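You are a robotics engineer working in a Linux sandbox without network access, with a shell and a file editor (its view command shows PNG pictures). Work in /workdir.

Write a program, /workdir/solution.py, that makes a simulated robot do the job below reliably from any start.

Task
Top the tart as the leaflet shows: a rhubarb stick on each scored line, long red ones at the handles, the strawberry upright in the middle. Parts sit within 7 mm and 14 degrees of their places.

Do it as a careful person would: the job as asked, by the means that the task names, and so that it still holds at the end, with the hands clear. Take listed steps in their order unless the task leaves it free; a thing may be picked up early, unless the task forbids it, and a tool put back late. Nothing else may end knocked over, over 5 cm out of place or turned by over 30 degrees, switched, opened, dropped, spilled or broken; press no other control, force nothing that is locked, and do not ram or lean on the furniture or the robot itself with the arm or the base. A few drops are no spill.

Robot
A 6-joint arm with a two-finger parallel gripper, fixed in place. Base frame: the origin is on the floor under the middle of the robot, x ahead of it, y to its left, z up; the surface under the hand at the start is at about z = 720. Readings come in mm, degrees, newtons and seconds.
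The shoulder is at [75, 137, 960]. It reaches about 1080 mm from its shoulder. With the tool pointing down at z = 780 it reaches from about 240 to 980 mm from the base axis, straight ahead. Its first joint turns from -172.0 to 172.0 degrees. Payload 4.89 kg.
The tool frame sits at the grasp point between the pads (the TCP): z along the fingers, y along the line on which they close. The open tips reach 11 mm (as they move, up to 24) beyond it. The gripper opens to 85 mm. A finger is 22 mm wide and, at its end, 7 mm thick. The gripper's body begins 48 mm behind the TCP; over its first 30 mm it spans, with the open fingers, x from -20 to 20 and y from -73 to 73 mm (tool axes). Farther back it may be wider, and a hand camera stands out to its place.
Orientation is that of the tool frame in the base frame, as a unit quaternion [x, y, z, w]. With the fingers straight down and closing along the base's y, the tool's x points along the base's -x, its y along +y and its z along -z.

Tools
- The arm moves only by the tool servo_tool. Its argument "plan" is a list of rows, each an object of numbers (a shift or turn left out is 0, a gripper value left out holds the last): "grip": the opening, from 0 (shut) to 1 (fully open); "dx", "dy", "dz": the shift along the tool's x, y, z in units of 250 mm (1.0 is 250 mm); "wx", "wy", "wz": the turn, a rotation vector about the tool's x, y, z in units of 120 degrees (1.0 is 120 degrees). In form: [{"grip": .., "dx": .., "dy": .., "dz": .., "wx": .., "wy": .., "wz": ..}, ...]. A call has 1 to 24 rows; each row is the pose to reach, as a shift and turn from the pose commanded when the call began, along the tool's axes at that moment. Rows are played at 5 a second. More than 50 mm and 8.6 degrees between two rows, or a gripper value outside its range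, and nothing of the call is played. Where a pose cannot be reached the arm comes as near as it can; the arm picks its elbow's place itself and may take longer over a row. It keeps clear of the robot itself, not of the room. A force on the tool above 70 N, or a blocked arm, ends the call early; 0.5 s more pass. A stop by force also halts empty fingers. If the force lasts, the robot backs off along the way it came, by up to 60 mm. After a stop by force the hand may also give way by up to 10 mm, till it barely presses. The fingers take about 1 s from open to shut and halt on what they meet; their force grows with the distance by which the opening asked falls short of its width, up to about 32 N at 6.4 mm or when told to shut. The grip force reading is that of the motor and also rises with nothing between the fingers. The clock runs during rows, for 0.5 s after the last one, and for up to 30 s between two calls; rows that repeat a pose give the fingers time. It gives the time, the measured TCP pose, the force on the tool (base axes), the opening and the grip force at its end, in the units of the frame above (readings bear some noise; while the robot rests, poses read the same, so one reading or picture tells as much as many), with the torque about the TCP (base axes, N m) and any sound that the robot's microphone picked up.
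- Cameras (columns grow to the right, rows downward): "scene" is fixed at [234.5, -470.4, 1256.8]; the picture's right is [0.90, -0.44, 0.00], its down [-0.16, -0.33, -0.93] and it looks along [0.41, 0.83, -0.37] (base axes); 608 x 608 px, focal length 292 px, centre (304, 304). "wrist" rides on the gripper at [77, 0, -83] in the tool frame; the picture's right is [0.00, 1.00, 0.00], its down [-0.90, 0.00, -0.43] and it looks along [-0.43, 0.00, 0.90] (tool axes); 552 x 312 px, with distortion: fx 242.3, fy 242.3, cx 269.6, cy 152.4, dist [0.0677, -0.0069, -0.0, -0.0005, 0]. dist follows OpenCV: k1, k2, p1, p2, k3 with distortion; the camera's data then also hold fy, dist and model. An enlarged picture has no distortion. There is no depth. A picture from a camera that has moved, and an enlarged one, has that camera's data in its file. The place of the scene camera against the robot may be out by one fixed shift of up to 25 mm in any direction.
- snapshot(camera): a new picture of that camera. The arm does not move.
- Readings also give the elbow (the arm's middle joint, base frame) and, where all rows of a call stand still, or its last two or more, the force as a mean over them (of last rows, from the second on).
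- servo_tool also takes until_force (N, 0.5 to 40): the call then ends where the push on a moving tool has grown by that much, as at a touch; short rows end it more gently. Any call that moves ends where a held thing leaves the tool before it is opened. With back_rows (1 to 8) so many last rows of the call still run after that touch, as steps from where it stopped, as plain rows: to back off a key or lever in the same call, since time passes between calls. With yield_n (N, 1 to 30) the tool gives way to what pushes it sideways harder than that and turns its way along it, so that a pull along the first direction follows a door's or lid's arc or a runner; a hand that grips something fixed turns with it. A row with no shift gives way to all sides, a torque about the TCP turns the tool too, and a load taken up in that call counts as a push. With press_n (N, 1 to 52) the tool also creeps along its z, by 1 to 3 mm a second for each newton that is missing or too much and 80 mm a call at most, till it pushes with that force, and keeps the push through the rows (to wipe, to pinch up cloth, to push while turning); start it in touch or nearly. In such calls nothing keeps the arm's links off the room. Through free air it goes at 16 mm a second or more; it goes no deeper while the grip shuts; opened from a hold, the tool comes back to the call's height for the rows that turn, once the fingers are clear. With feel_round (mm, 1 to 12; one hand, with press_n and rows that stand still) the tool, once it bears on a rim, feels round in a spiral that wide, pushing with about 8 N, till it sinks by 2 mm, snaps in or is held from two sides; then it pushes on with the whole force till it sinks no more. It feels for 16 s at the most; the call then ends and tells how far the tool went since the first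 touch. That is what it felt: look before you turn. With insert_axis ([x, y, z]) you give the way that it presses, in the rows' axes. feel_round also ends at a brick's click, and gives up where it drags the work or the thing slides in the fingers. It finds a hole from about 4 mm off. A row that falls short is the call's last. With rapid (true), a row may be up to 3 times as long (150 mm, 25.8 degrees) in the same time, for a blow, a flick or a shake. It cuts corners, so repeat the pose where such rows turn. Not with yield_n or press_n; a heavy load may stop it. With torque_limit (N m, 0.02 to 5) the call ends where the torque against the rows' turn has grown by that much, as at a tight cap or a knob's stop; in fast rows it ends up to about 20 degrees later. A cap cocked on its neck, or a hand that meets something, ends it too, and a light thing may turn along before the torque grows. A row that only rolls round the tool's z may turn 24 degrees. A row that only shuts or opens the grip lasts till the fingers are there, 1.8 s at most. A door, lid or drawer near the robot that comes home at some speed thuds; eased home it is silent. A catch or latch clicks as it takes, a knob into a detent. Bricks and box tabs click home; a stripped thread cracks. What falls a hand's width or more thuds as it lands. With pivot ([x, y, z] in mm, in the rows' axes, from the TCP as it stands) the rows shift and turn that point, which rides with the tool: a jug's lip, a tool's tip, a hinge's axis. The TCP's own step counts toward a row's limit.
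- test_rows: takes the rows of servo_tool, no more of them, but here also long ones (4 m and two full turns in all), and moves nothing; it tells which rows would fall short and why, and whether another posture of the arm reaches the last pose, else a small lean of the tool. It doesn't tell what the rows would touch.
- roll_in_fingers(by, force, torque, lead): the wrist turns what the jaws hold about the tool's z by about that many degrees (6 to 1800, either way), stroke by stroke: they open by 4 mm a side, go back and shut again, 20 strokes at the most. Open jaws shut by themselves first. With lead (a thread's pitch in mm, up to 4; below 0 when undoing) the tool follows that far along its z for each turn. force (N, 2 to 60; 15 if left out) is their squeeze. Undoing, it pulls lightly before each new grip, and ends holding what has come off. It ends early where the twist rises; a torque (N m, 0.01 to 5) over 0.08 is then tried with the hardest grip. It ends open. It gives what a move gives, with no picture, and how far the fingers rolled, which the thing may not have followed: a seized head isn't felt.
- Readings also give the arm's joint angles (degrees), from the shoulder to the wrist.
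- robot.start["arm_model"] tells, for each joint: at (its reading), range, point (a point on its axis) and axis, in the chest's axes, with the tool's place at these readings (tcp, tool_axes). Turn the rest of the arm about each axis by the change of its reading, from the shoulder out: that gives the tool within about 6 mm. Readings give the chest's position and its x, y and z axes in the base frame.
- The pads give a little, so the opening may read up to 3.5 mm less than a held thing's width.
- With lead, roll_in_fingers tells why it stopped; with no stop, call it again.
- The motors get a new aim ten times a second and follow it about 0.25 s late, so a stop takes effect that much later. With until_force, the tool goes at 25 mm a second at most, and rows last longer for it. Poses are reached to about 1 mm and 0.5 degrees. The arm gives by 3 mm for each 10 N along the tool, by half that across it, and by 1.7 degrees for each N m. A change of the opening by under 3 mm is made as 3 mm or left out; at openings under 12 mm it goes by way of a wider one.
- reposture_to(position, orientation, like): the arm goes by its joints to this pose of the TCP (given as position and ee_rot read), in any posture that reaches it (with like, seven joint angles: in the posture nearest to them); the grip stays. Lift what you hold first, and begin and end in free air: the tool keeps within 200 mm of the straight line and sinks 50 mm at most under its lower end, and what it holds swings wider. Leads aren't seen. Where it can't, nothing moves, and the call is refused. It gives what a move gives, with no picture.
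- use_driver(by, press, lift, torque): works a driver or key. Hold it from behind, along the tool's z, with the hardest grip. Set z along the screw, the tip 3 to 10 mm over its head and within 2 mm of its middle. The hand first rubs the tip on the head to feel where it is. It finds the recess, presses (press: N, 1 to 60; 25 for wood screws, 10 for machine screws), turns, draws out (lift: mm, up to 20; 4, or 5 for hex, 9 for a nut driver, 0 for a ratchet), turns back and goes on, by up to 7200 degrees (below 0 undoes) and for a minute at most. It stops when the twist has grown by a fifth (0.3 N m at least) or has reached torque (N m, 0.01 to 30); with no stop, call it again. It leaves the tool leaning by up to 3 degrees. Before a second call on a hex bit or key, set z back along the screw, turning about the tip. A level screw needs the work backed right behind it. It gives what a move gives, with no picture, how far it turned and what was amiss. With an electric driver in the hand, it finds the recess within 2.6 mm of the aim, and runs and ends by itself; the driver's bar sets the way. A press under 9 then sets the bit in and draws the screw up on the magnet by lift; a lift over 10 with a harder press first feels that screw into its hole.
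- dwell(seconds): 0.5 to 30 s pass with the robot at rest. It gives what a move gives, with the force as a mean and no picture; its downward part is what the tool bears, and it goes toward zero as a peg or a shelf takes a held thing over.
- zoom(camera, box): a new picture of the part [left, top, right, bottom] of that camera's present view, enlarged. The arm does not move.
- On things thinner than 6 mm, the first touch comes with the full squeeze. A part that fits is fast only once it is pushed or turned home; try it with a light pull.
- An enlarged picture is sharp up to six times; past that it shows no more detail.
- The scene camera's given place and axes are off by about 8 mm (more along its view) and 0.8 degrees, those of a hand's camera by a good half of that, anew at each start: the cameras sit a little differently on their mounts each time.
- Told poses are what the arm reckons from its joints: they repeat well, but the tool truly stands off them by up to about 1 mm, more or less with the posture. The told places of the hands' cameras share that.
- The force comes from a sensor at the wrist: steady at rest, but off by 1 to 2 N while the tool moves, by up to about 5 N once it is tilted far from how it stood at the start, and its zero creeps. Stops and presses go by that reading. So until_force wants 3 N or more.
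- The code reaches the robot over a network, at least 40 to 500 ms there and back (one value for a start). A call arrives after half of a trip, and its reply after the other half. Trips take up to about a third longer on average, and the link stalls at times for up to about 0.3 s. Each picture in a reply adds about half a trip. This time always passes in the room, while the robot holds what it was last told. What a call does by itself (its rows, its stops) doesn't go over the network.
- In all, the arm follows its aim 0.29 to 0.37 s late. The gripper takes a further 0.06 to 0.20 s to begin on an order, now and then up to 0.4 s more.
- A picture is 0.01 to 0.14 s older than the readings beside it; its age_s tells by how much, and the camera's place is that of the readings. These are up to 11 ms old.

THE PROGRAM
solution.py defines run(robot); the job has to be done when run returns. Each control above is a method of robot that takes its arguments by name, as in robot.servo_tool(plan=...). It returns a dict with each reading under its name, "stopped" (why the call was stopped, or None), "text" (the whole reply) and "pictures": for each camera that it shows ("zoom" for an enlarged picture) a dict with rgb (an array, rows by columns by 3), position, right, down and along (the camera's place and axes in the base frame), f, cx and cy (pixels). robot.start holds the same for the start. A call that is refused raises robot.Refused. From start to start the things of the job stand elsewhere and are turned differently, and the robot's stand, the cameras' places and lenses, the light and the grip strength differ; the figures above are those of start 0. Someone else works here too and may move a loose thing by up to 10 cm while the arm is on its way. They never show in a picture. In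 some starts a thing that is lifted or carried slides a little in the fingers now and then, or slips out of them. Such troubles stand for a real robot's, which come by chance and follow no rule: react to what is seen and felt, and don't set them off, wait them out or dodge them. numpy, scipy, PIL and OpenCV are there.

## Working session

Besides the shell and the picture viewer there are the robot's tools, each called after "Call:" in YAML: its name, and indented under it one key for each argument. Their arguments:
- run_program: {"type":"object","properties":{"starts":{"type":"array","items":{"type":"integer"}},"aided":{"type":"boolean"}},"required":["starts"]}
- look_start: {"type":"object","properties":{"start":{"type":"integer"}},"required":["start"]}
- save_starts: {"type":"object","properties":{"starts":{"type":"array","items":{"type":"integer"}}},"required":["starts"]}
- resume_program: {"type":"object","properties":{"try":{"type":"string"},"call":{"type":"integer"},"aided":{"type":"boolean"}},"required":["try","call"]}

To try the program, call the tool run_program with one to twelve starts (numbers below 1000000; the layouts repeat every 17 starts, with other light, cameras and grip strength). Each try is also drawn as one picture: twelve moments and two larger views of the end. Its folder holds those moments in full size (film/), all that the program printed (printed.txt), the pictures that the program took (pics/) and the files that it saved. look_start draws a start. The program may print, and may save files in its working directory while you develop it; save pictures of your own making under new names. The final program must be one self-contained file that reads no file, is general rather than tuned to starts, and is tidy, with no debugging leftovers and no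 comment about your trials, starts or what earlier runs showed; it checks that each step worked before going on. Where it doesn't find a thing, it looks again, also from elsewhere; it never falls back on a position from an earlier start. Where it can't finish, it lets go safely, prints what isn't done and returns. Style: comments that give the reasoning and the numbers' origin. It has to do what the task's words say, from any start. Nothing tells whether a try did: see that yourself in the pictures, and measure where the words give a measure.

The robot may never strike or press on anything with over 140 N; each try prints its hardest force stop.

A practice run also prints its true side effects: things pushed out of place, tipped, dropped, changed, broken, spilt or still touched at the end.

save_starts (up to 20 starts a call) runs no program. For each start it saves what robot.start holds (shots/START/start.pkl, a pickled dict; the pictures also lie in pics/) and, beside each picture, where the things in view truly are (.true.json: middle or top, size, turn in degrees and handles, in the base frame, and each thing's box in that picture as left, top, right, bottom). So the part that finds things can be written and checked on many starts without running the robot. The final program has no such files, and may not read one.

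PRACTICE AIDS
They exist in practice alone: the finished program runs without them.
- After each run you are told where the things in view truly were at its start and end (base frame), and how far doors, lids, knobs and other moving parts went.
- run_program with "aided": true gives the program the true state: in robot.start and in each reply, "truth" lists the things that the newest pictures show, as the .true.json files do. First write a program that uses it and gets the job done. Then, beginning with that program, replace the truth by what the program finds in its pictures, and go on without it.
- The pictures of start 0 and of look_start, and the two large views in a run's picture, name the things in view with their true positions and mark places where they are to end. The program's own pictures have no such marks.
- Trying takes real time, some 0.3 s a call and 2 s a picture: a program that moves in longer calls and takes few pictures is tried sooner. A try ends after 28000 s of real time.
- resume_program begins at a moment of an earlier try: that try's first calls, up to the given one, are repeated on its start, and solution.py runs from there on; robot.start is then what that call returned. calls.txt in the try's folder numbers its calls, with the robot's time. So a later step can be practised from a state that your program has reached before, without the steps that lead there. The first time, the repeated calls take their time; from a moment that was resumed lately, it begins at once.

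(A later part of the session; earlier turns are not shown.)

```bash
cd /workdir; cat src/60_plan.py
```

```text
# --------------------------------------------------------------------------- planning

BERRY_WIDTH = 27.0    # as the pads read it
STAND_OFF = 42.0      # above a grip or a place: clears the 29 mm strawberry

# (roll, cost) for setting a part down on a free spot. The hand can turn a part by about 100 degrees
# in one grip. Let go at a tilt, a stick falls flat from up to 50 degrees, the strawberry from 36.
STICK_STOPS = ((0, 8), (15, 9), (-15, 9), (30, 10), (-30, 10), (87, 16), (-102, 16), (-177, 24))
BERRY_STOPS = ((0, 8), (12, 9), (24, 10), (BERRY_FLANK, 16))


class Grip:
    """One way of taking a part: the tool's pose, the width between the pads (as the part lies, and
    once it is square to them), the opening with which the fingers come, and from which direction."""

    def __init__(self, part, tool, widths, opening, down, cost):
        self.tool, self.opening, self.cost = tool, opening, cost
        self.width, self.square_width = widths
        self.above = tool.shifted(-STAND_OFF * down)
        self.in_hand = tool.inverse() * part.pose


def grips(part, cants):
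    """Grips by the sides, by the ends, or by back and underside, with the tool leaning about the
    line on which the fingers close, and the pads canted against the part by each of `cants`.
    Deep, centred, upright and untried ones cost least."""
    axes, berry = part.pose.axes, part.kind == "strawberry"
    middle = part.pose.apply([0, 0, -5 * berry])      # where it is widest
    if not berry:
        ways = [sign * axis for axis in axes.T for sign in (1, -1)]
    elif axes[2, 2] > 0.9:
        ways = [heading(yaw) for yaw in range(0, 360, 30)]
    else:
        ways = [sign * unit(np.cross(UP, axes[:, 2])) for sign in (1, -1)]
    for closing, cant in product(ways, cants):
        if abs(closing[2]) > 0.6:
            continue
        down = unit(closing * closing[2] - UP)
        upright = np.column_stack([np.cross(closing, down), closing, down]) @ turn(X_AXIS, cant)
        square = np.degrees(np.arctan2(-axes[:, 2] @ upright[:, 0], -axes[:, 2] @ upright[:, 2]))
        widths = [BERRY_WIDTH if berry else np.ptp(part.corners @ way) for way in (upright[:, 1], closing)]
        # How far the tips go past the part's middle, and how far the pads sit off it sideways.
        if berry:
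            depths, offsets, slacks = (4.5, 3), (0, -4, 4), (20, 10)
        elif abs(closing @ axes[:, 0]) > 0.9:
            depths, offsets, slacks = (5.8, 3, 0.5, -2), (0, -4, 4), (12, 7)
        else:
            far = SIZE[part.kind][0] / 2 - 9
            depths, offsets, slacks = (5.8, 3.6, 1.5), (0, -far / 2, far / 2, -far, far), (12, 7)
        for pitch in {*range(-60, 61, 10), round(float(np.clip(square, -60, 60)), 1)}:
            tool = upright @ turn(Y_AXIS, pitch)
            lean = angle_between(tool[:, 2], -UP)
            failures = sum(angle_of(tool @ failed.T) < 15 for failed in part.failed_grips)
            for depth, offset, slack in product(depths, offsets, slacks):
                place = middle + tool @ [offset, 0, depth - tip_reach(widths[0])]
                cost = (0.03 * lean + 0.2 * (depths[0] - depth) + 0.08 * abs(offset) + 0.15 * (slacks[0] - slack)
                        + 0.05 * abs(cant) + 2.5 * failures)
                yield Grip(part, Pose(place, tool), widths, widths[0] + slack, upright[:, 2], cost)


class Plan:
    """A grip, and the pose in which the part is then set down: in its slot, or on a free spot."""

    def __init__(self, grip, goal, final, cost):
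        self.grip, self.goal, self.final, self.cost = grip, goal, final, cost


class Planner:
    """Finds grips, places and ways that keep the hand clear, with one part left out of the map."""

    def __init__(self, arm, world, part=None):
        self.arm, self.world, self.part = arm, world, part
        self.maps = world.obstacles(part)

    def room(self, pose, opening, load=None):
        """0 if the hand can't be there; 1 to 3 for the widest margin that it keeps."""
        housings, reachable = self.arm.wrist(pose)
        if not reachable:
            return 0
        points = hand_points(round(opening)) if load is None else np.vstack([hand_points(round(opening)), load])
        points = np.vstack([pose.apply(points), *(housings[:, None] + WRIST_BALLS)])
        for margins, heights in enumerate(self.maps):
            if (self.world.read(heights, points) > points[:, 2]).any():
                return margins
        return 3

    def _cramp(self, tool, above, *openings):
        """The cost of working at this pose for want of room."""
        least = 3
        for pose, opening in [(tool, opening) for opening in openings] + [(above, openings[0])]:
            least = min(least, self.room(pose, opening))
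            if not least:
                return np.inf
        return 1.2 * (least == 1)

    def _roll(self, a, b):
        return 0.002 * abs(self.arm.swing_and_roll(a)[1] - self.arm.swing_and_roll(b)[1])

    def plan(self, slot):
        """The cheapest way to bring the part into `slot`, or else nearer to it: onto a free
        spot and, as far as the wrist allows, turned right way up. None if it can't be taken.
        Canted pads may roll the part, so they are kept for where reach or room is short."""
        return self._plan(slot, (0,)) or self._plan(slot, (12, -12, 24, -24))

    def _plan(self, slot, cants):
        part, berry = self.part, self.part.kind == "strawberry"
        spots = self.world.free_spots(part)
        aims = []                                   # (cost, in its slot, poses that differ only in place and yaw)
        if slot is not None:
            yaws = range(0, 360, 30 if berry else 180)
            aims.append((0, True, [Pose(slot.p, turn(UP, yaw) @ slot.axes) for yaw in yaws]))
        tilt = angle_between(part.pose.axes[:, 2], UP)
        for roll, cost in BERRY_STOPS if berry else STICK_STOPS:
            # Nothing is gained by putting it back as it was.
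            useful = [spot for spot in spots if abs(roll) < tilt - 30 or np.linalg.norm(spot - part.pose.p) > 45]
            poses = [resting(part.kind, turn(UP, yaw) @ turn(X_AXIS, roll), spot)
                     for spot in useful for yaw in range(0, 360, 30)]
            aims += [(cost, False, poses)] * bool(poses)

        options = []
        for grip in grips(part, cants):
            to_tool, tip = grip.in_hand.inverse(), finger_sections(grip.width)[0]
            tips = to_tool.apply(np.vstack([section_corners(tip, 1), section_corners(tip, -1)]))
            for cost, final, poses in aims:
                lean = angle_between(poses[0].axes @ to_tool.axes[:, 2], -UP)
                lowest = (tips @ poses[0].axes.T)[:, 2].min() - (CORNERS[part.kind] @ poses[0].axes.T)[:, 2].min()
                # On the tart there is room for the fingers only at a stick's sides.
                by_the_sides = berry or abs(to_tool.axes[1, 1]) > 0.95
                if lean < (32 if final and not berry else 62) and lowest > 1 and (by_the_sides or not final):
                    options.append((grip.cost + cost + 0.04 * lean, grip, final, poses))
        options.sort(key=lambda option: option[0])

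        best, at_pick = Plan(None, None, False, np.inf), {}
        for cost, grip, final, poses in options:
            if cost > best.cost - 0.05:
                break
            if grip not in at_pick:
                at_pick[grip] = self._cramp(grip.tool, grip.above, grip.opening, grip.width)
                if np.isfinite(at_pick[grip]):
                    at_pick[grip] += self._roll(self.arm.aim, grip.tool)
            cost += at_pick[grip]
            for goal in poses if cost < best.cost else ():
                tool = goal * grip.in_hand.inverse()
                total = cost + self._roll(grip.tool, tool)
                if total < best.cost:
                    total += self._cramp(tool, tool.shifted(STAND_OFF * UP), grip.width + 7, grip.width)
                if total < best.cost:
                    best = Plan(grip, goal, final, total)
        return best if best.grip else None

    def route(self, goal, opening, load=None):
        """A way to `goal` with as much room as can be had: straight, or by poses above the two
        ends, nearer to the robot, or nearer to the tart, over which the air is free. It is a list
        of (poses, cramped), or None if there is no way."""
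        start, hub = self.arm.aim, self.world.tart.p + 200 * UP
        # The map errs on the tight side, so a hand that starts in a tight place may feel its way out.
        hemmed_in = self.room(start, opening, load) < 2

        def exits(pose):
            inward = (hub - pose.p) * [1, 1, 0]
            raised = pose.shifted(35 * UP)
            aside = [[pose.shifted(inward * min(1, mm / max(np.linalg.norm(inward), 1)) + 35 * UP)] for mm in (40, 130)]
            high = pose.at_height(max(raised.p[2], self.world.table_z + CLUTTER_HEIGHT + 60))
            nearer = raised.shifted(80 * UP - 130 * heading(self.arm.azimuth(pose.p)))
            return [[], [raised], *aside, [raised, Pose(hub, pose.axes)], [raised, nearer], [high]]

        @lru_cache(maxsize=None)
        def leg(a, b):
            cost, least = 0.0, 3
            for pose in self.arm.line(a, b, step=12, step_angle=4):
                room = self.room(pose, opening, load)
                leaving = hemmed_in and np.linalg.norm(pose.p - start.p) < 55 and pose.p[2] > start.p[2] - 15
                if room == 0 and not leaving:
                    return np.inf, None
                cost += (30, 5, 0.7, 0)[room]
                least = min(least, room)
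                if load is not None:                    # what slips out here could fall off the table
                    cost += 1.5 * self.world.read(self.world.near_edge, pose.apply(load.mean(0)))
            path = self.arm.line(a, b, step=(5, 5, 22, 40)[least], step_angle=(3, 3, 6, 7.5)[least])
            return cost + len(path), (path, least < 2)

        best = (np.inf, None)
        for out, back in product(exits(start), exits(goal)):
            stops = [start, *out, *back[::-1], goal]
            if sum(np.linalg.norm(a.p - b.p) / 40 + 1 for a, b in zip(stops, stops[1:])) < best[0]:
                costs, legs = zip(*(leg(a, b) for a, b in zip(stops, stops[1:])))
                if sum(costs) < best[0]:
                    best = (sum(costs), legs)
        return best[1]
```

```bash
cd /workdir; cat src/70_job.py
```

```text
# --------------------------------------------------------------------------- the job

class Stuck(Exception):
    """The job can't be carried on."""


class Slot:
    """Where one part belongs."""

    def __init__(self, tart, kind, angle, radius):
        self.kind, self.angle = kind, angle
        self.pose = resting(kind, turn(UP, angle) @ tart.axes, tart.apply(radius * heading(angle)))
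        self.part = None
        self.tries = self.misses = 0

    def __str__(self):
        if self.kind == "strawberry":
            return "the strawberry"
        return f"the {self.kind} stick {self.angle} degrees from the handle"

    def error(self, pose):
        """How far a part in this pose is from its place: mm and degrees."""
        off = self.pose.inverse() * pose
        twist = 0 if self.kind == "strawberry" else wrap(bearing(off.axes[:, 0]), 180)
        return np.linalg.norm(off.p), np.hypot(twist, angle_between(off.axes[:, 2], UP))

    def accept(self, part):
        """Counts the part as placed if it lies well within the 7 mm and 14 degrees allowed. At
        first the limit is the 4 mm gap to its neighbours; after two misses it is eased."""
        mm, degrees = self.error(part.pose)
        share = 0.5 if self.misses < 2 else 0.75
        if part.kind == self.kind and mm < 7 * share and degrees < 14 * share:
            self.part, part.placed = part, True
        return part.placed


def leaflet_slots(tart):
    """In the leaflet's order. The radii are the middles of the scored lines; 0 degrees is at a handle."""
    rings = (("pink", 30, 37.0), ("red", 0, 82.5), ("green", 30, 82.5))
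    return [Slot(tart, "strawberry", 0, 0)] + [Slot(tart, kind, first + 60 * k, radius)
                                               for kind, first, radius in rings for k in range(6)]


class Job:
    def __init__(self, robot):
        self.robot = robot
        self.arm = Arm(robot)
        self.eye = Eye(self.arm)
        self.world = None
        self.pattern = None             # of the filling
        self.facing = 0.0               # the bearing across the table
        self.slots = []
        self.vain_searches = dict.fromkeys(CORNERS, 0)
        self.held = None                # the part in the hand and its grip

    # ---- getting about

    def go(self, pose, opening=None):
        """Travels to `pose`, with the held part or else ending with that opening, and feels its
        way where there is little room. Returns whether it got there."""
        arm, part, load = self.arm, None, None
        if self.held:
            part, grip = self.held
            load = grip.in_hand.apply(CORNERS[part.kind])
        planner = Planner(arm, self.world, part)
        narrow, wide = sorted([arm.opening, arm.opening if self.held else opening])
        # The fingers move on the way, unless one of its ends has too little room for that.
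        tight = wide - narrow > 3 and min(planner.room(end, wide) for end in (arm.aim, pose)) < 2
        legs = planner.route(pose, narrow if tight else wide, load)
        if legs is None:
            log('  no route to', pose.p)
            return False
        if tight:
            arm.set_opening(narrow)
        for cramped, group in groupby(legs, key=lambda leg: leg[1]):
            path = [pose for poses, _ in group for pose in poses]
            log('  cramped', len(path)) if cramped else None
            if not arm.play(path, None if tight else opening, **({"until_force": 8} if cramped else {})):
                log('  travel stopped', arm.pose.p, arm.reading['force'])
                return False
        if tight:
            arm.set_opening(opening)
        return True

    def go_above(self, point, distance, opening=0.0, turn_by=0):
        """Aims the camera at `point` from as straight above as reach and room allow."""
        planner, routes = Planner(self.arm, self.world), 0
        inward = unit((self.world.tart.p - point) * [1, 1, 0])
        choices = product((0, 50, 100), (15, 5, -5, -15), (1, 0.8), (0, -35, 35))
        for shift, pitch, scale, more in sorted(choices, key=lambda c: c[0] / 4 - c[1] - 60 * c[2] + abs(c[3]) / 2):
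            pose = self.eye.aimed_at(point + shift * inward, scale * distance, self.facing + turn_by + more, pitch)
            if routes < 4 and planner.room(pose, opening) == 3:
                routes += 1
                if self.go(pose, opening):
                    return True
        return False

    # ---- the first look round

    def tart_guesses(self):
        """Where the tart may be: where a camera sees something like it, or else amid the green sticks,
        which lie on both sides of it. The arm may hide it, so both cameras look again once that has moved."""
        below = np.r_[self.arm.shoulder[:2], NOMINAL_TABLE + FILLING_DEPTH]
        grid = level_grid(below, 900, 5, below[2])
        in_reach = np.linalg.norm(grid - below, axis=-1) < 900
        for _ in range(2):
            for view in (View(self.robot.snapshot(camera="scene")["pictures"]["scene"]), self.eye.look()):
                yield from tart_candidates(view, below, 1100)[:1]
                green = grid[in_reach & (view.sample(view.clear * skin(view, "green"), grid) > 0)]
                if len(green):
                    yield green.mean(0)

    def grope(self, pose):
        """Goes to `pose` with no map: up first, over all that stands on the table, and feeling for walls."""
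        arm = self.arm
        path = arm.through([arm.aim.at_height(max(arm.aim.p[2], pose.p[2] - 20)), pose])
        # Such a call also ends where the robot is in its own way. A plain one slides past that.
        if not (arm.play(path, 0, until_force=12) or arm.reading["stopped"] or arm.blocked):
            arm.move(pose, opening=0, step=6, step_angle=3)

    def find_tart(self):
        """Looks at each guess from above till one proves to be the tart, and maps the table round it."""
        arm, eye = self.arm, self.eye
        open_air = np.vstack([arm.shoulder + ring(200, 0), arm.pose.p])       # the shoulder sweeps that ring

        def look_at(point):
            poses = [eye.aimed_at(point, 420, arm.azimuth(point), pitch) for pitch in (12, 4, -4, -12, -20)]
            for pose in [pose for pose in poses if arm.wrist(pose)[1]][:1]:
                self.grope(pose)
            view = eye.look()
            return view, next(iter(tart_candidates(view, point, 450)), None)

        for guess in self.tart_guesses():
            view, centre = look_at(guess)
            if centre is not None and np.linalg.norm(centre - guess) > 80:
                view, centre = look_at(centre)
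            round_wrist = arm.wrist(arm.pose)[0][0] + ring(100, 0)
            if centre is not None and self.survey(view, centre, np.vstack([open_air, round_wrist])):
                return
        raise Stuck("the tart was not found")

    def survey_points(self, shift=0):
        """Two rows along the table, before and behind the boards' middles."""
        across, along = heading(self.facing), heading(self.facing + 90)
        return [self.world.tart.p + a * across + (b + shift) * along
                for a, b in ((-150, 0), (-170, 210), (70, 200), (90, 0), (60, -240), (-90, -430), (-170, -220))]

    def survey(self, view, centre, open_air):
        """Maps the table, then measures the camera's mounting and the tart's frame. Returns
        False if what lies at `centre` isn't a scored tart."""
        arm, eye = self.arm, self.eye
        filling = level_grid(centre, 60, 3, centre[2])
        clear = view.sample(view.clear, filling) > 0.99
        eye.cast = [np.median(view.sample(view.colour[i], filling)[clear]) - FILLING_COLOUR[i] for i in (0, 1)]
        views = [view.corrected(None, eye.cast)]
        self.world = World(Pose(centre, np.eye(3)), open_air).add(views, with_parts=False)
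        self.facing = self.world.facing(arm.azimuth(centre))
        for number, point in enumerate(self.survey_points()):
            if self.go_above(point, 360):
                views.append(eye.look())
            if number in (0, 3, 6):                   # each new map frees the way to the next views
                self.world = World(self.world.tart, open_air).add(views, with_parts=False)

        # Turned views tell the camera's shift across, leaning ones its shift along its sight.
        planner, close = Planner(arm, self.world), []
        for further in (0, 40):
            for turn_by, distance, pitch in ((-95, 250, 15), (-80, 190, -15), (0, 200, -15),
                                             (60, 190, -15), (80, 250, 15), (0, 260, 15)):
                poses = [eye.aimed_at(centre, distance + further + more, self.facing + turn_by, share * pitch)
                         for more, share in ((0, 1), (30, 1), (30, 0.5), (60, 0))]
                pose = next((pose for pose in poses if planner.room(pose, FULL_OPENING) == 3), None)
                if pose and self.go(pose, FULL_OPENING):
                    close.append(eye.look())
            found = calibrate(close[-6:], centre) if len(close) > 2 else None
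            if found and found[2] < 0.8:
                fix, centre[2], _ = found
                views, close = ([view.corrected(fix, eye.cast) for view in group] for group in (views, close))
                frames = filter(None, (read_scored_lines(view, centre) for view in close[::-1]))
                tart = next(filter(None, (turned_to_handles(frame, views + close) for frame in frames)), None)
                if tart:
                    eye.fix, self.pattern = fix, filling_pattern(close[-6:], tart)
                    self.world = World(tart, open_air).add(views)
                    self.slots = leaflet_slots(tart)
                    log('calibrated', fix[:3], np.degrees(fix[3:]).round(2).tolist(), round(found[2], 2), len(views), len(close), 'tart', tart.p, round(bearing(tart.axes[:, 0]), 1))
                    log('parts', {k: sum(p.kind == k for p in self.world.parts) for k in CORNERS})
                    _keep_world(self.world)
                    return True
        return False

    def look_round(self, point, turn_by=0):
        """Brings the parts round `point` up to date. The picture also mends the map, whose gaps
        may be why a part was missed or seemed out of reach."""
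        if self.go_above(point, 310, turn_by=turn_by):
            view = self.eye.look()
            self.world.add([view], with_parts=False).observe(view)

    def look_over_clutter(self, part):
        """The map makes each thing as tall as the lowest line of sight over it, which is often much
        too tall. Pictures from beyond the things that stand round the part bring that down."""
        planner, views = Planner(self.arm, self.world), []
        for side in map(heading, self.facing + np.arange(0, 360, 45)):
            heights = self.world.read(self.world.fixed, part.pose.p + np.outer((40, 70, 100), side))
            choices = product((300, 220, 140), (360, 420), (0, 45, -45, 90, -90, 135, -135), (0, 20, -20))
            for out, up, turn_by, pitch in choices if ((heights > 0) & (heights < WALL)).any() else ():
                pose = self.eye.tool_pose(part.pose.p + out * side + up * UP, self.facing + turn_by, pitch)
                if planner.room(pose, 0) == 3 and in_full_view(self.eye.view_from(pose, 0), part.kind, part.pose):
                    log('  over clutter', round(bearing(side)), out, up, turn_by, pitch)
                    if self.go(pose, 0):
                        views.append(self.eye.look())
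                    break
        self.world.add(views, with_parts=False)

    def search(self, kind):
        """Looks over the table again, each time from other places, till a part of that kind turns up."""
        ways = ((0, 0), (70, 45), (-70, -45))
        if self.vain_searches[kind] < len(ways):
            log('search', kind)
            shift, turn_by = ways[self.vain_searches[kind]]
            self.vain_searches[kind] += 1
            for point in self.survey_points(shift):
                self.look_round(point, turn_by)
                if any(part.kind == kind and not part.placed and not part.failures for part in self.world.parts):
                    return

    # ---- taking a part

    def side_view(self, part, yaw, opening, earlier=()):
        """A close picture of the part from about 30 degrees to one side of a camera that looks
        towards `yaw`, and from another side than the `earlier` ones; or None."""
        planner, choices, routes = Planner(self.arm, self.world, part), [], 0
        for turn_by, pitch, side, height in product((0, -45, 45, -90, 90, 180), (0, -20, 20), (1, -1), (170, 220)):
            sight = side * 0.55 * heading(yaw + turn_by + 90) + np.tan(np.radians(pitch - 11)) * heading(yaw + turn_by)
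            camera = part.pose.p + height * (UP + sight)
            rays = np.linspace(part.corners + 3 * UP, camera, 50)
            hidden = (self.world.read(planner.maps[0], rays) > rays[..., 2] + 1).any(0).mean()
            alike = sum(max(0, 25 - angle_between(UP + sight, view.position - part.pose.p)) for view in earlier)
            cost = (0.01 * abs(turn_by) + 0.03 * abs(pitch) + 0.01 * height + 8 * hidden + 0.2 * alike
                    + 0.002 * np.linalg.norm(camera - self.world.tart.p))
            choices.append((cost, self.eye.tool_pose(camera, yaw + turn_by, pitch)))
        for _, pose in sorted(choices, key=lambda choice: choice[0]):
            if (routes < 4 and planner.room(pose, opening) == 3
                    and in_full_view(self.eye.view_from(pose, opening), part.kind, part.pose)):
                routes += 1
                if self.go(pose, opening):
                    return self.eye.close_up(part.surroundings(32))
        return None

    def measure(self, part, views):
        """Fits the part to its close pictures. Returns False if they don't all show it in one place."""
        score, pose, certainty = self.world.fit(part, views)
        log('  fit', part.kind, len(views), round(score, 2), _desc(pose), _truth(Part(part.kind, pose)), 'cert', round(certainty, 1), 'cover', [round(float(cover(view, part.kind, pose)), 2) for view in views])
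        # A true fit has over half of its outline on an edge. Half of it may be hidden, but not all.
        found = score > 0.42 and all(cover(view, part.kind, pose) > 0.35 for view in views)
        if found:
            part.pose, part.certainty = pose, certainty
        return found

    def approach(self, part, slot):
        """Looks at the part from at least two sides and ends above it. Returns the plan, or None if
        the part isn't as it was thought to be, can't be taken, or proves to lie in `slot` already."""
        def new_plan():
            return Planner(self.arm, self.world, part).plan(slot.pose if slot else None)

        kind, plan = part.kind, new_plan()
        yaw = self.arm.swing_and_roll(plan.grip.tool)[1] if plan else self.facing
        views = [self.side_view(part, yaw, plan.grip.opening if plan else 30)]
        if not views[0]:
            return None
        self.world.observe(views[0])
        if part not in self.world.parts or part.kind != kind:
            log('  gone or other kind')
            return None
        if self.measure(part, views) and part.failures < 2 and not new_plan():
            self.look_over_clutter(part)
        for _ in range(7):
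            plan, view = new_plan(), None
            # Odds of e^5 are 150 to 1. A part that seems impossible to take is looked at again, too.
            if len(views) < 4 and (not plan or len(views) > 1 and part.certainty < 5):
                view = self.side_view(part, yaw, plan.grip.opening if plan else 30, views)
            if not view:
                if not plan:
                    log('  no plan')
                    return None
                off = self.arm.aim.inverse() * plan.grip.above
                there = len(views) > 1 and np.linalg.norm(off.p) < 14 and angle_of(off.axes) < 12
                if not there and not self.go(plan.grip.above, plan.grip.opening):
                    log('  no way there')
                    part.failed_grips.append(plan.grip.tool.axes)
                    continue
                # Two grips can be so even that each further look would favour the other.
                if there or len(views) > 4:
                    return None if slot and slot.accept(part) else plan
                view = self.eye.close_up(part.surroundings(14))
            views.append(view)
            if not self.measure(part, views) or slot and part.certainty > 5 and slot.accept(part):
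                return None
        return None

    def holds(self):
        """Whether the part that was gripped is still in the hand."""
        (part, grip), arm = self.held, self.arm
        if abs(arm.opening - grip.width) > 3.5:
            return False
        # The motor reads up to 0.3 N on nothing, which is too near the light grip on the strawberry.
        return (arm.reading["grip_force"] > 0.7 or part.kind == "strawberry"
                and cover(self.eye.look(), part.kind, arm.pose * grip.in_hand) > 0.6)

    def pinch(self):
        """Closes lightly on the strawberry. Asked for a millimetre under its width, the jaws may
        press with 20 N and crush it, so they close in by fifths of a millimetre till they press
        with ten times its weight. They obey no change under 3 mm, so each step starts wider."""
        arm, asked = self.arm, BERRY_WIDTH + 1
        for _ in range(22):
            arm.set_opening(asked + 3.3)
            arm.set_opening(asked)
            log('  berry', round(asked, 1), arm.opening, arm.reading['grip_force'])
            if arm.reading["grip_force"] >= 0.8:
                return
            asked = max(asked - 0.2, arm.opening - 1)

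    def squeeze(self, grip):
        """Closes on a stick. Asked for 5 mm under its width, the jaws press with about 20 N."""
        self.arm.set_opening(grip.width - 5)
        if max(self.arm.opening, grip.square_width) < grip.width - 2:       # canted pads have rolled it square
            grip.width = grip.square_width
            self.arm.set_opening(grip.width - 6)

    def take(self, part, grip):
        """Closes on the part and lifts it a little. Returns whether it is in the hand."""
        arm, back = self.arm, grip.above.p - grip.tool.p
        if abs(arm.opening - grip.opening) > 2:
            arm.set_opening(grip.opening)
        free = np.array(arm.reading["force"])
        touched = arm.feel([(grip.tool.shifted(0.7 * back), 5), (grip.tool, 4)], 5)
        if touched and not arm.blocked and np.linalg.norm(arm.reading["force"] - free) < 2:   # it only brushed by
            touched = arm.feel([(grip.tool, 2)], 4)
        if np.linalg.norm(arm.pose.p - grip.tool.p) > (2.5 if touched else 4):
            log('  blocked on the way down', arm.pose.p - grip.tool.p, arm.reading['force'])
            arm.move(arm.aim.shifted(back), step=15)
            return False
        if part.kind == "strawberry":
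            self.pinch()
        else:
            self.squeeze(grip)
        log('  gripped', arm.opening, arm.reading['grip_force'], 'width', round(grip.width, 1), arm.reading['force'], 'off', arm.pose.p - grip.tool.p)
        self.held = (part, grip)
        if self.holds() and arm.move(arm.aim.shifted(0.35 * back), step=10) and self.holds():
            return True
        self.held = None
        arm.set_opening(grip.opening)
        arm.move(arm.aim.shifted(back), step=15)
        return False

    # ---- setting it down

    def seen_in_hand(self, part, in_hand):
        """The part's pose in the tool frame, from a picture. The pads fix its place across them and
        two of its turns, but it can slide between them. They hide a stick's sides, not its ends."""
        part.pose = self.arm.pose * in_hand
        view = self.eye.close_up(part.surroundings(14))
        tool = self.arm.pose            # as of the picture
        part.pose = tool * in_hand
        score, pose = fit_outline([view], part.kind, part.pose, (5, 0.3, 0.6, 0.2, 0.8, 0.2), tool.axes, ends_only=True)
        seen = tool.inverse() * pose
        log('  in hand', round(score, 2), seen.p - in_hand.p, Rotation.from_matrix(seen.axes @ in_hand.axes.T).as_rotvec(degrees=True), _truth(part, tool))
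        return Pose(seen.p * [1, 0, 1], in_hand.axes) if score > 0.3 else in_hand

    def lower(self, tool):
        """Lowers the held part till it touches. Returns how far above `tool` that was."""
        arm = self.arm
        arm.feel([(tool.shifted(25 * UP), 5), (tool.shifted(5 * UP), 3.5), (tool.shifted(-3.5 * UP), 0.9)], 3)
        if arm.pose.p[2] > tool.p[2] + 2 and not arm.blocked:       # the force reading may have been noise
            arm.feel([(tool.shifted(-3.5 * UP), 1.0)], 3)
        log('  touch', arm.pose.p - tool.p)
        return arm.pose.p[2] - tool.p[2]

    def release(self):
        (_, grip), self.held = self.held, None
        self.arm.set_opening(min(grip.opening, grip.width + 8))
        self.arm.move(self.arm.aim.shifted((STAND_OFF + 6) * UP), step=15)

    def set_down(self, part, plan):
        """Carries the held part to its goal and lets go of it there. Returns whether that worked."""
        in_hand = plan.grip.in_hand
        above = (plan.goal * in_hand.inverse()).shifted(STAND_OFF * UP)
        arrived = any(self.holds() and self.go(above) for _ in range(2))
        for _ in range(2):
            if not arrived or not self.holds():
                break
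            in_hand = self.seen_in_hand(part, in_hand)
            # Touching down much too early means that it has met a neighbour or the crust.
            if self.lower(plan.goal * in_hand.inverse()) < 8:
                part.pose, part.failed_grips = plan.goal, []
                self.release()
                return True
            arrived = not self.arm.blocked and self.arm.move(above, step=15)
        self.put_aside()
        return False

    def put_aside(self):
        """Gets rid of any part in the hand as gently as it can: on a free spot, or else where the hand is."""
        if not self.held or not self.holds():
            self.held = None
            return
        arm, (part, grip) = self.arm, self.held
        log('  put aside')
        for spot in self.world.free_spots(part):
            tool = resting(part.kind, arm.aim.axes @ grip.in_hand.axes, spot) * grip.in_hand.inverse()
            if self.go(tool.shifted(STAND_OFF * UP)):
                break
        below = (arm.aim * grip.in_hand).apply(CORNERS[part.kind])[:, 2].min() - self.world.level(arm.aim.p)
        arm.feel([(arm.aim.shifted(-(below + 3) * UP), 2.5)], 3)
        self.release()

    # ---- checking

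    def check(self, slot, part, view):
        """Marks the part as placed if the picture shows it in the slot, and as loose if not."""
        if part.placed:                 # it can't have rolled over without leaving its place
            score, pose = fit_outline([view], part.kind, part.pose, FLAT)
        else:
            score, pose, _ = self.world.fit(part, [view])
        log('  check', slot.kind, slot.angle, round(score, 2), 'off', np.array(slot.error(pose)), _truth(Part(part.kind, pose)))
        slot.part, part.placed = None, False
        if score > 0.45:
            part.pose = pose
            slot.accept(part)
        slot.misses += not part.placed
        return part.placed

    def follow_tart(self, view):
        """If the picture shows that the dish has been pushed, moves the slots and their parts along."""
        old = self.world.tart
        new = locate_tart(view, self.pattern, old)
        log('  tart', (new.p - old.p, round(angle_of(new.axes @ old.axes.T), 2)) if new else None)
        # Either limit makes 2 mm at the outer slots, which is twice what a picture may be off.
        if new and (np.linalg.norm(new.p - old.p) > 2 or angle_of(new.axes @ old.axes.T) > 1.4):
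            log('  tart moved')
            for thing in self.slots + [slot.part for slot in self.slots if slot.part]:
                thing.pose = new * old.inverse() * thing.pose
            self.world.tart = new
            self.world.add([view], with_parts=False)
            # Parts that rode along may have been taken for strays meanwhile.
            self.world.parts = [part for part in self.world.parts if part.placed or not self.on_tart(part.pose.p)]

    def inspect(self):
        """Checks the dish and every placed part from above, and looks for strays."""
        unchecked = [slot for slot in self.slots if slot.part]
        log('inspect')
        for turn_by in (0, 90, -90):
            if not self.go_above(self.world.tart.p, 270, FULL_OPENING, turn_by):
                continue
            whole = self.eye.look()
            self.follow_tart(whole)
            visible = [slot for slot in unchecked if in_full_view(whole, slot.kind, slot.pose)]
            while visible:
                view = self.eye.close_up(visible[-1].part.surroundings(45))
                for slot in {visible[-1], *(slot for slot in visible if in_full_view(view, slot.kind, slot.pose))}:
                    self.check(slot, slot.part, view)
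                    visible.remove(slot)
                    unchecked.remove(slot)
            self.world.observe(whole)
            if not unchecked:
                return

    # ---- the work

    def on_tart(self, point, margin=0):
        return self.world.read(self.world.radius, point) < CRUST_RADII[1] + margin

    def choose(self, slot):
        """The part to move next for this slot: one that has strayed onto the tart, else the best of
        the right kind, or a neighbour that hems that one in. None if it is time to search."""
        loose = [part for part in self.world.parts if not part.placed]
        strays = [part for part in loose if part.failures < 3 and self.on_tart(part.pose.p)]
        wanted = [part for part in loose if part.kind == slot.kind]

        def cost(part):
            return 200 * part.failures - 300 * part.quality + np.linalg.norm(part.pose.p - slot.pose.p)

        part = min(strays or wanted, key=cost, default=None)
        goal = slot.pose if part in wanted else None
        if part and part.failures and not Planner(self.arm, self.world, part).plan(goal):
            near = [other for other in loose if other is not part and other.failures < 2
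                    and np.linalg.norm(other.pose.p - part.pose.p) < 70]
            part = min(near, key=lambda other: np.linalg.norm(other.pose.p - part.pose.p), default=part)
        return None if part and part.failures > 1 and slot.tries % 3 == 0 else part

    def work_on(self, slot):
        """One move towards filling the slot."""
        part = self.choose(slot)
        if part is None:
            self.search(slot.kind)
            return
        log('slot', slot.kind, slot.angle, 'try', slot.tries, 'part', part.kind, part.pose.p, round(float(part.quality), 2))
        if part.kind != slot.kind:
            # One that has been nudged on the tart goes back; one that hems another in is only moved.
            empty = [other for other in self.slots
                     if other.kind == part.kind and not other.part and self.on_tart(part.pose.p)]
            slot = min(empty, key=lambda other: np.linalg.norm(other.pose.p - part.pose.p), default=None)
        plan = self.approach(part, slot)
        if part.placed:
            log('  in place already')
            return
        log('  plan', 'final' if plan.final else 'stage', round(plan.cost, 1), 'w', round(plan.grip.width), round(plan.grip.opening), 'lean', round(angle_between(plan.grip.tool.axes[:, 2], -UP)), 'in hand', plan.grip.in_hand.p, 'goal', _desc(plan.goal)) if plan else None
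        if not plan or not self.take(part, plan.grip):
            part.failures += 1
            part.failed_grips += [plan.grip.tool.axes] if plan else []
            mishaps = [part.pose.p]
        elif not self.set_down(part, plan):
            log('  lost at', self.arm.pose.p, self.arm.opening)
            self.world.parts.remove(part)
            mishaps = [self.arm.pose.at_height(self.world.table_z).p, plan.goal.p]
        elif plan.final:
            view = self.eye.close_up(part.surroundings(14))
            well = tart_in_place(view, self.pattern, self.world.tart) and self.check(slot, part, view)
            mishaps = [] if well else [slot.pose.p]
        else:
            mishaps = []
        # Something has moved or fallen there. On the tart it may have pushed other parts.
        for mishap in mishaps:
            if not self.on_tart(mishap, 20):
                self.look_round(mishap)
        if any(self.on_tart(mishap, 20) for mishap in mishaps):
            self.inspect()

    def run(self):
        self.find_tart()
        for _ in range(3):
            while slot := next((slot for slot in self.slots if not slot.part and slot.tries < 10), None):
                slot.tries += 1
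                self.work_on(slot)
            self.inspect()
            loose = {part.kind for part in self.world.parts if not part.placed}
            again = [slot for slot in self.slots if not slot.part and (slot.kind in loose or slot.tries < 10)]
            if not again:
                return
            for slot in again:
                slot.tries = 4


def run(robot):
    job = Job(robot)
    try:
        job.run()
    except Exception as trouble:        # whatever it was, the hand must not be left holding a part
        log(traceback.format_exc())
        print("Stopped:", repr(trouble))
        with suppress(robot.Refused):
            job.put_aside()
    missing = [str(slot) for slot in job.slots if not slot.part] if job.slots else ["everything"]
    print("Not done: " + "; ".join(missing) if missing else "The tart is topped.")
```

```bash
cd /workdir; cat src/00_head.py src/20_arm.py src/25_hand.py src/27_eye.py
```

```text
"""Tops a tart with eighteen rhubarb sticks and a strawberry, as its leaflet shows.

The hand camera does the measuring. It first maps the table, calibrates itself on the pattern
of the filling, and reads the tart's frame from the scored lines and the handles. Then, slot by
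slot, a part is measured from two sides or more, gripped in a way that keeps the hand clear,
turned ribs up by way of a free spot if need be, lowered till it touches, and checked in a
picture. Whatever slips, is moved or lands badly is looked for and taken again.

Lengths are in mm, angles in degrees and forces in newtons. The sizes of the parts, the dish
and the hand were measured in pictures; all places come from the pictures of the present run.
"""

from contextlib import suppress
from functools import cached_property, lru_cache
from itertools import combinations, groupby, product

import cv2
import numpy as np
from scipy import ndimage
from scipy.optimize import least_squares, minimize
from scipy.signal import find_peaks
from scipy.spatial.transform import Rotation

# --------------------------------------------------------------------------- the arm

X_AXIS, Y_AXIS, UP = np.eye(3)
TOOL_DOWN = np.diag([-1.0, 1.0, -1.0])      # fingers down, camera looking towards +x
FULL_OPENING = 85.0


def unit(v):
    return np.asarray(v, float) / max(np.linalg.norm(v), 1e-9)


def heading(degrees):
    return np.array([np.cos(np.radians(degrees)), np.sin(np.radians(degrees)), 0.0])


def bearing(v):
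    return np.degrees(np.arctan2(v[1], v[0]))


def wrap(degrees, period=360.0):
    return (degrees + period / 2) % period - period / 2


def turn(axis, degrees):
    return Rotation.from_rotvec(unit(axis) * np.radians(degrees)).as_matrix()


def angle_between(a, b):
    return np.degrees(np.arccos(np.clip(unit(a) @ unit(b), -1, 1)))


def angle_of(rotation):
    return np.degrees(np.arccos(np.clip((np.trace(rotation) - 1) / 2, -1, 1)))


def tool_axes(yaw, pitch=0.0):
    """The camera looks towards `yaw`; a positive pitch makes it look more steeply down."""
    return turn(UP, yaw) @ TOOL_DOWN @ turn([0, 1, 0], pitch)


class Pose:
    """A place and axes (as columns). `a * b` is b, given in a's frame, in the frame of a."""

    def __init__(self, p, axes):
        self.p, self.axes = np.array(p, float), np.array(axes, float)

    def __mul__(self, other):
        return Pose(self.apply(other.p), self.axes @ other.axes)

    def inverse(self):
        return Pose(-self.p @ self.axes, self.axes.T)

    def apply(self, points):
        return np.asarray(points, float) @ self.axes.T + self.p

    def shifted(self, by):
        return Pose(self.p + by, self.axes)

    def at_height(self, z):
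        return Pose([self.p[0], self.p[1], z], self.axes)


def tip_reach(opening):
    """How far the fingertips stand beyond the TCP: 11 mm open, 24 mm shut, on the arc
    of the 57 mm finger links."""
    return np.sqrt(57.15 ** 2 - (opening / 2 - 5.4) ** 2) - 32.8


class Arm:
    """Moves the tool between poses of the base frame and knows what it can reach."""

    def __init__(self, robot):
        self.robot = robot
        self._note(robot.start)
        self.aim = self.pose
        self.blocked = False            # whether a link met something in the last move
        self.bumps = []                 # where the forearm's end was whenever one did
        # Link lengths, from the joints' points: base, shoulder, (unused), elbow, three of the wrist.
        model = robot.start["arm_model"]
        point, axis = np.array(model["point"]), np.array(model["axis"])
        self.shoulder = point[0] + robot.start["chest position"]
        flat = point - np.outer((point - point[0]) @ axis[1], axis[1])
        self.span = np.linalg.norm(flat[3] - flat[1]) + np.linalg.norm(flat[4] - flat[3])
        self.side_step = (point[5] - point[0]) @ axis[1]
        self.wrist_link = abs((point[6] - point[5]) @ axis[5])
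        self.hand_length = abs((np.array(model["tcp"]) - point[5]) @ axis[6])

    def _note(self, reading):
        self.reading, self.opening = reading, reading["opening"]
        self.pose = Pose(reading["position"], Rotation.from_quat(reading["ee_rot"]).as_matrix())

    def azimuth(self, p):
        return bearing(np.asarray(p)[:2] - self.shoulder[:2])

    def wrist(self, pose):
        """For a tool pose: the centres of the wrist's three housings, and whether the
        arm gets there in its present posture with some room at every joint."""
        outer = pose.p - self.hand_length * pose.axes[:, 2]
        radius = max(np.linalg.norm((outer - self.shoulder)[:2]), self.side_step + 1)
        left = heading(self.azimuth(outer) - np.degrees(np.arcsin(self.side_step / radius)) + 90)
        back = np.cross(left, pose.axes[:, 2])
        middle = outer + self.wrist_link * unit(back)
        inner = middle - self.side_step * left
        roll = np.degrees(np.arctan2(back @ pose.axes[:, 1], back @ pose.axes[:, 0]))
        stretch = np.linalg.norm(inner - self.shoulder)
        # A stretched elbow and a wrist with its outer axes in line are singular.
        fine = 330 < stretch < self.span - 15 and abs(roll) < 166 and np.linalg.norm(back) > 0.4
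        fine = fine and all(np.linalg.norm(inner - bump) > 22 for bump in self.bumps)
        return np.array([outer, middle, inner]), fine

    def swing_and_roll(self, pose):
        down = pose.axes[:, 2]
        swing = unit(np.cross(-UP, down)) * np.radians(angle_between(-UP, down))
        level = Rotation.from_rotvec(-swing).as_matrix() @ pose.axes
        azimuth = self.azimuth(pose.p)
        # The last joint's dead zone lies half a turn from the arm's own plane, which
        # runs about 12 degrees to the right of the tool.
        return swing, azimuth - 12 + wrap(bearing(-level[:, 0]) - azimuth + 12)

    def line(self, start, end, step=40.0, step_angle=7.5):
        """Poses along the straight way, easing in and out. The tool rolls the way round
        that keeps the last joint within its range."""
        (swing0, yaw0), (swing1, yaw1) = self.swing_and_roll(start), self.swing_and_roll(end)
        angle = np.hypot(yaw1 - yaw0, np.degrees(np.linalg.norm(swing1 - swing0))) * 1.1
        steps = max(np.linalg.norm(end.p - start.p) / step, angle / step_angle)
        if steps < 0.005:
            return [end]
        speeds = np.array([0.5] + [1.0] * int(np.ceil(max(steps - 0.8, 0))) + [0.3])
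        return [Pose(start.p + t * (end.p - start.p),
                     Rotation.from_rotvec(swing0 + t * (swing1 - swing0)).as_matrix()
                     @ tool_axes(yaw0 + t * (yaw1 - yaw0)))
                for t in np.cumsum(speeds) / speeds.sum()]

    def through(self, poses, **steps):
        path = []
        for pose in poses:
            path += self.line(path[-1] if path else self.aim, pose, **steps)
        return path

    def _gap(self, pose):
        """How far the tool is from a pose; a degree counts as 2 mm."""
        error = pose.inverse() * self.pose
        return max(np.linalg.norm(error.p), 2 * angle_of(error.axes))

    def _call(self, poses, opening=None, **options):
        rows = []
        for pose in poses:
            step = self.aim.inverse() * pose
            values = np.r_[step.p / 250, Rotation.from_matrix(step.axes).as_rotvec(degrees=True) / 120]
            rows.append(dict(zip(("dx", "dy", "dz", "wx", "wy", "wz"), map(float, values))))
            if opening is not None:
                rows[-1]["grip"] = float(np.clip(opening / FULL_OPENING, 0, 1))
        self._note(self.robot.servo_tool(plan=rows, **options))
        miss = np.inf if self.reading["stopped"] else self._gap(poses[-1])
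        self.aim = self.pose if miss > 2.5 else poses[-1]      # the robot, too, goes on from where it got to
        return miss <= 6

    def play(self, path, opening=None, **options):
        """Plays a path, 24 rows a call. Returns False if it was stopped or fell short."""
        path, self.blocked = [self.aim, *path], False
        for first in range(1, len(path), 24):
            if not self._call(path[first:first + 24], opening, **options):
                self.blocked = "blocked" in (self.reading["stopped"] or "")
                if self.blocked:        # a link has met something, and would go on leaning on it
                    self.bumps.append(self.wrist(self.pose)[0][2])
                    gaps = [self._gap(pose) for pose in path[:first + 24]]
                    behind = path[:1] + [pose for pose, gap in zip(path[:np.argmin(gaps)], gaps) if gap > 25]
                    self._call(self.line(self.aim, behind[-1], step=15))
                return False
        return True

    def rest_at(self, pose):
        """Notes where the tool has come to rest in free air. Rows are steps, so counting the next
        ones from there takes out the millimetre or two by which it misses its aim."""
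        self.pose, self.aim = pose, Pose(pose.p, self.aim.axes)

    def move(self, *poses, opening=None, **steps):
        return self.play(self.through(poses, **steps), opening)

    def feel(self, stops, force):
        """Goes through (pose, mm a row) stops till it meets that force. Returns True if it did."""
        path = []
        for pose, step in stops:
            path += self.line(path[-1] if path else self.aim, pose, step=step, step_angle=4)
        return not self.play(path, until_force=force)

    def set_opening(self, opening):
        self.play([self.aim] * 2, opening)
# --------------------------------------------------------------------------- the hand's shape

CAMERA_IN_TOOL = np.array([77.0, 0.0, -83.0])


def finger_sections(opening):
    """Cross-sections (z, inner y, outer y, half thickness in x) of one finger with its
    links, from the tip back to the gripper's body."""
    tip, gap = tip_reach(opening), opening / 2
    knuckle = 64 + 9 * opening / FULL_OPENING
    return np.array([(tip, gap, gap + 7, 11), (tip - 9, gap, gap + 8, 11), (tip - 14, gap, gap + 13, 11),
                     (tip - 38, gap, gap + 16, 12), (tip - 50, gap, gap + 31, 17),
                     (-48, 0.8 * gap, knuckle, 20), (-78, 0, knuckle, 20)])


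def section_corners(section, side):
    z, inner, outer, half = section
    return np.array([(x, side * y, z) for x in (-half, half) for y in (inner, outer)])


def ring(radius, z, count=20):
    return np.array([radius * heading(a) + z * UP for a in np.arange(0, 360, 360 / count)])


@lru_cache(maxsize=None)
def hand_points(opening):
    """Points on the surface of the hand, in the tool frame. The fingers' shape is known best
    at their tips, so a margin that grows with the distance from there is added."""
    sections = finger_sections(opening)
    sections = sections + np.outer(sections[0, 0] - sections[:, 0], (0, 0, 0.08, 0.04))
    points = []
    for a, b in zip(sections, sections[1:]):
        for z, inner, outer, half in np.linspace(a, b, int((a[0] - b[0]) / 8) + 1, endpoint=False):
            ys = (inner, (inner + outer) / 2, outer)
            points += [(x, side * y, z) for x in np.linspace(-half, half, 5) for y in ys for side in (1, -1)]
    camera = CAMERA_IN_TOOL + 22 * np.array([unit(d) for d in product((-1, 0, 1), repeat=3)])
    box = list(product((-40, -62), (-20, 0, 20), (-85, -110, -135)))       # opposite the camera
    body = [ring(40, z) for z in (-78, -100, -125)] + [ring(45, z) for z in (-150, -175, -200)]
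    return np.vstack([points, camera, box, *body])


# The three housings of the wrist count as balls. Where the forearm ends, the arm reaches
# 80 mm beyond the joints' axes.
WRIST_BALLS = np.multiply.outer((66, 95, 95), [unit(d) for d in product((-1, 0, 1), repeat=3)])


def finger_hulls(pose, opening):
    """The corners of the convex pieces of both fingers, as far as the camera sees them."""
    sections = finger_sections(opening)
    return [pose.apply(np.vstack([section_corners(a, side), section_corners(b, side)]))
            for a, b in zip(sections, sections[1:-1]) for side in (1, -1)]
class Eye:
    """The hand camera."""

    def __init__(self, arm):
        self.arm = arm
        self.fix, self.cast = None, (0, 0)
        self.first = arm.robot.start["pictures"]["wrist"]
        told = View(self.first)
        self.mount = arm.pose.inverse() * Pose(told.position, told.axes)

    def view_from(self, pose, opening):
        """The geometry of the picture that it would take at this tool pose."""
        camera = pose * self.mount
        picture = dict(self.first, position=camera.p, **dict(zip(("right", "down", "along"), camera.axes.T)))
        return View(picture, finger_hulls(pose, opening), self.fix)

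    def tool_pose(self, position, yaw, pitch):
        """The tool pose that puts the camera at `position`."""
        axes = tool_axes(yaw, pitch)
        return Pose(position - axes @ self.mount.p, axes)

    def aimed_at(self, point, distance, yaw, pitch):
        """The tool pose from which `point` lies 8 degrees above the picture's middle, clear of the fingers."""
        sight = tool_axes(yaw, pitch + 8) @ self.mount.axes[:, 2]
        return self.tool_pose(point - distance * sight, yaw, pitch)

    def _view(self, picture):
        told = View(picture)
        self.arm.rest_at(Pose(told.position, told.axes) * self.mount.inverse())
        return View(picture, finger_hulls(self.arm.pose, self.arm.opening), self.fix, self.cast)

    def look(self):
        return self._view(self.arm.robot.snapshot(camera="wrist")["pictures"]["wrist"])

    def close_up(self, points):
        """An enlarged picture that holds these points, as far as the camera sees them."""
        whole = self.view_from(self.arm.pose, self.arm.opening)
        pixels = whole.project(points)
        low, high = pixels.min(0), pixels.max(0)
        size = np.array([whole.width, whole.height])
        half = size * np.clip(((high - low) / size).max(), 1 / 6, 1) / 2
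        middle = np.clip((low + high) / 2, half, size - half)
        box = [int(round(v)) for v in np.r_[middle - half, middle + half]]
        return self._view(self.arm.robot.zoom(camera="wrist", box=box)["pictures"]["zoom"])
```

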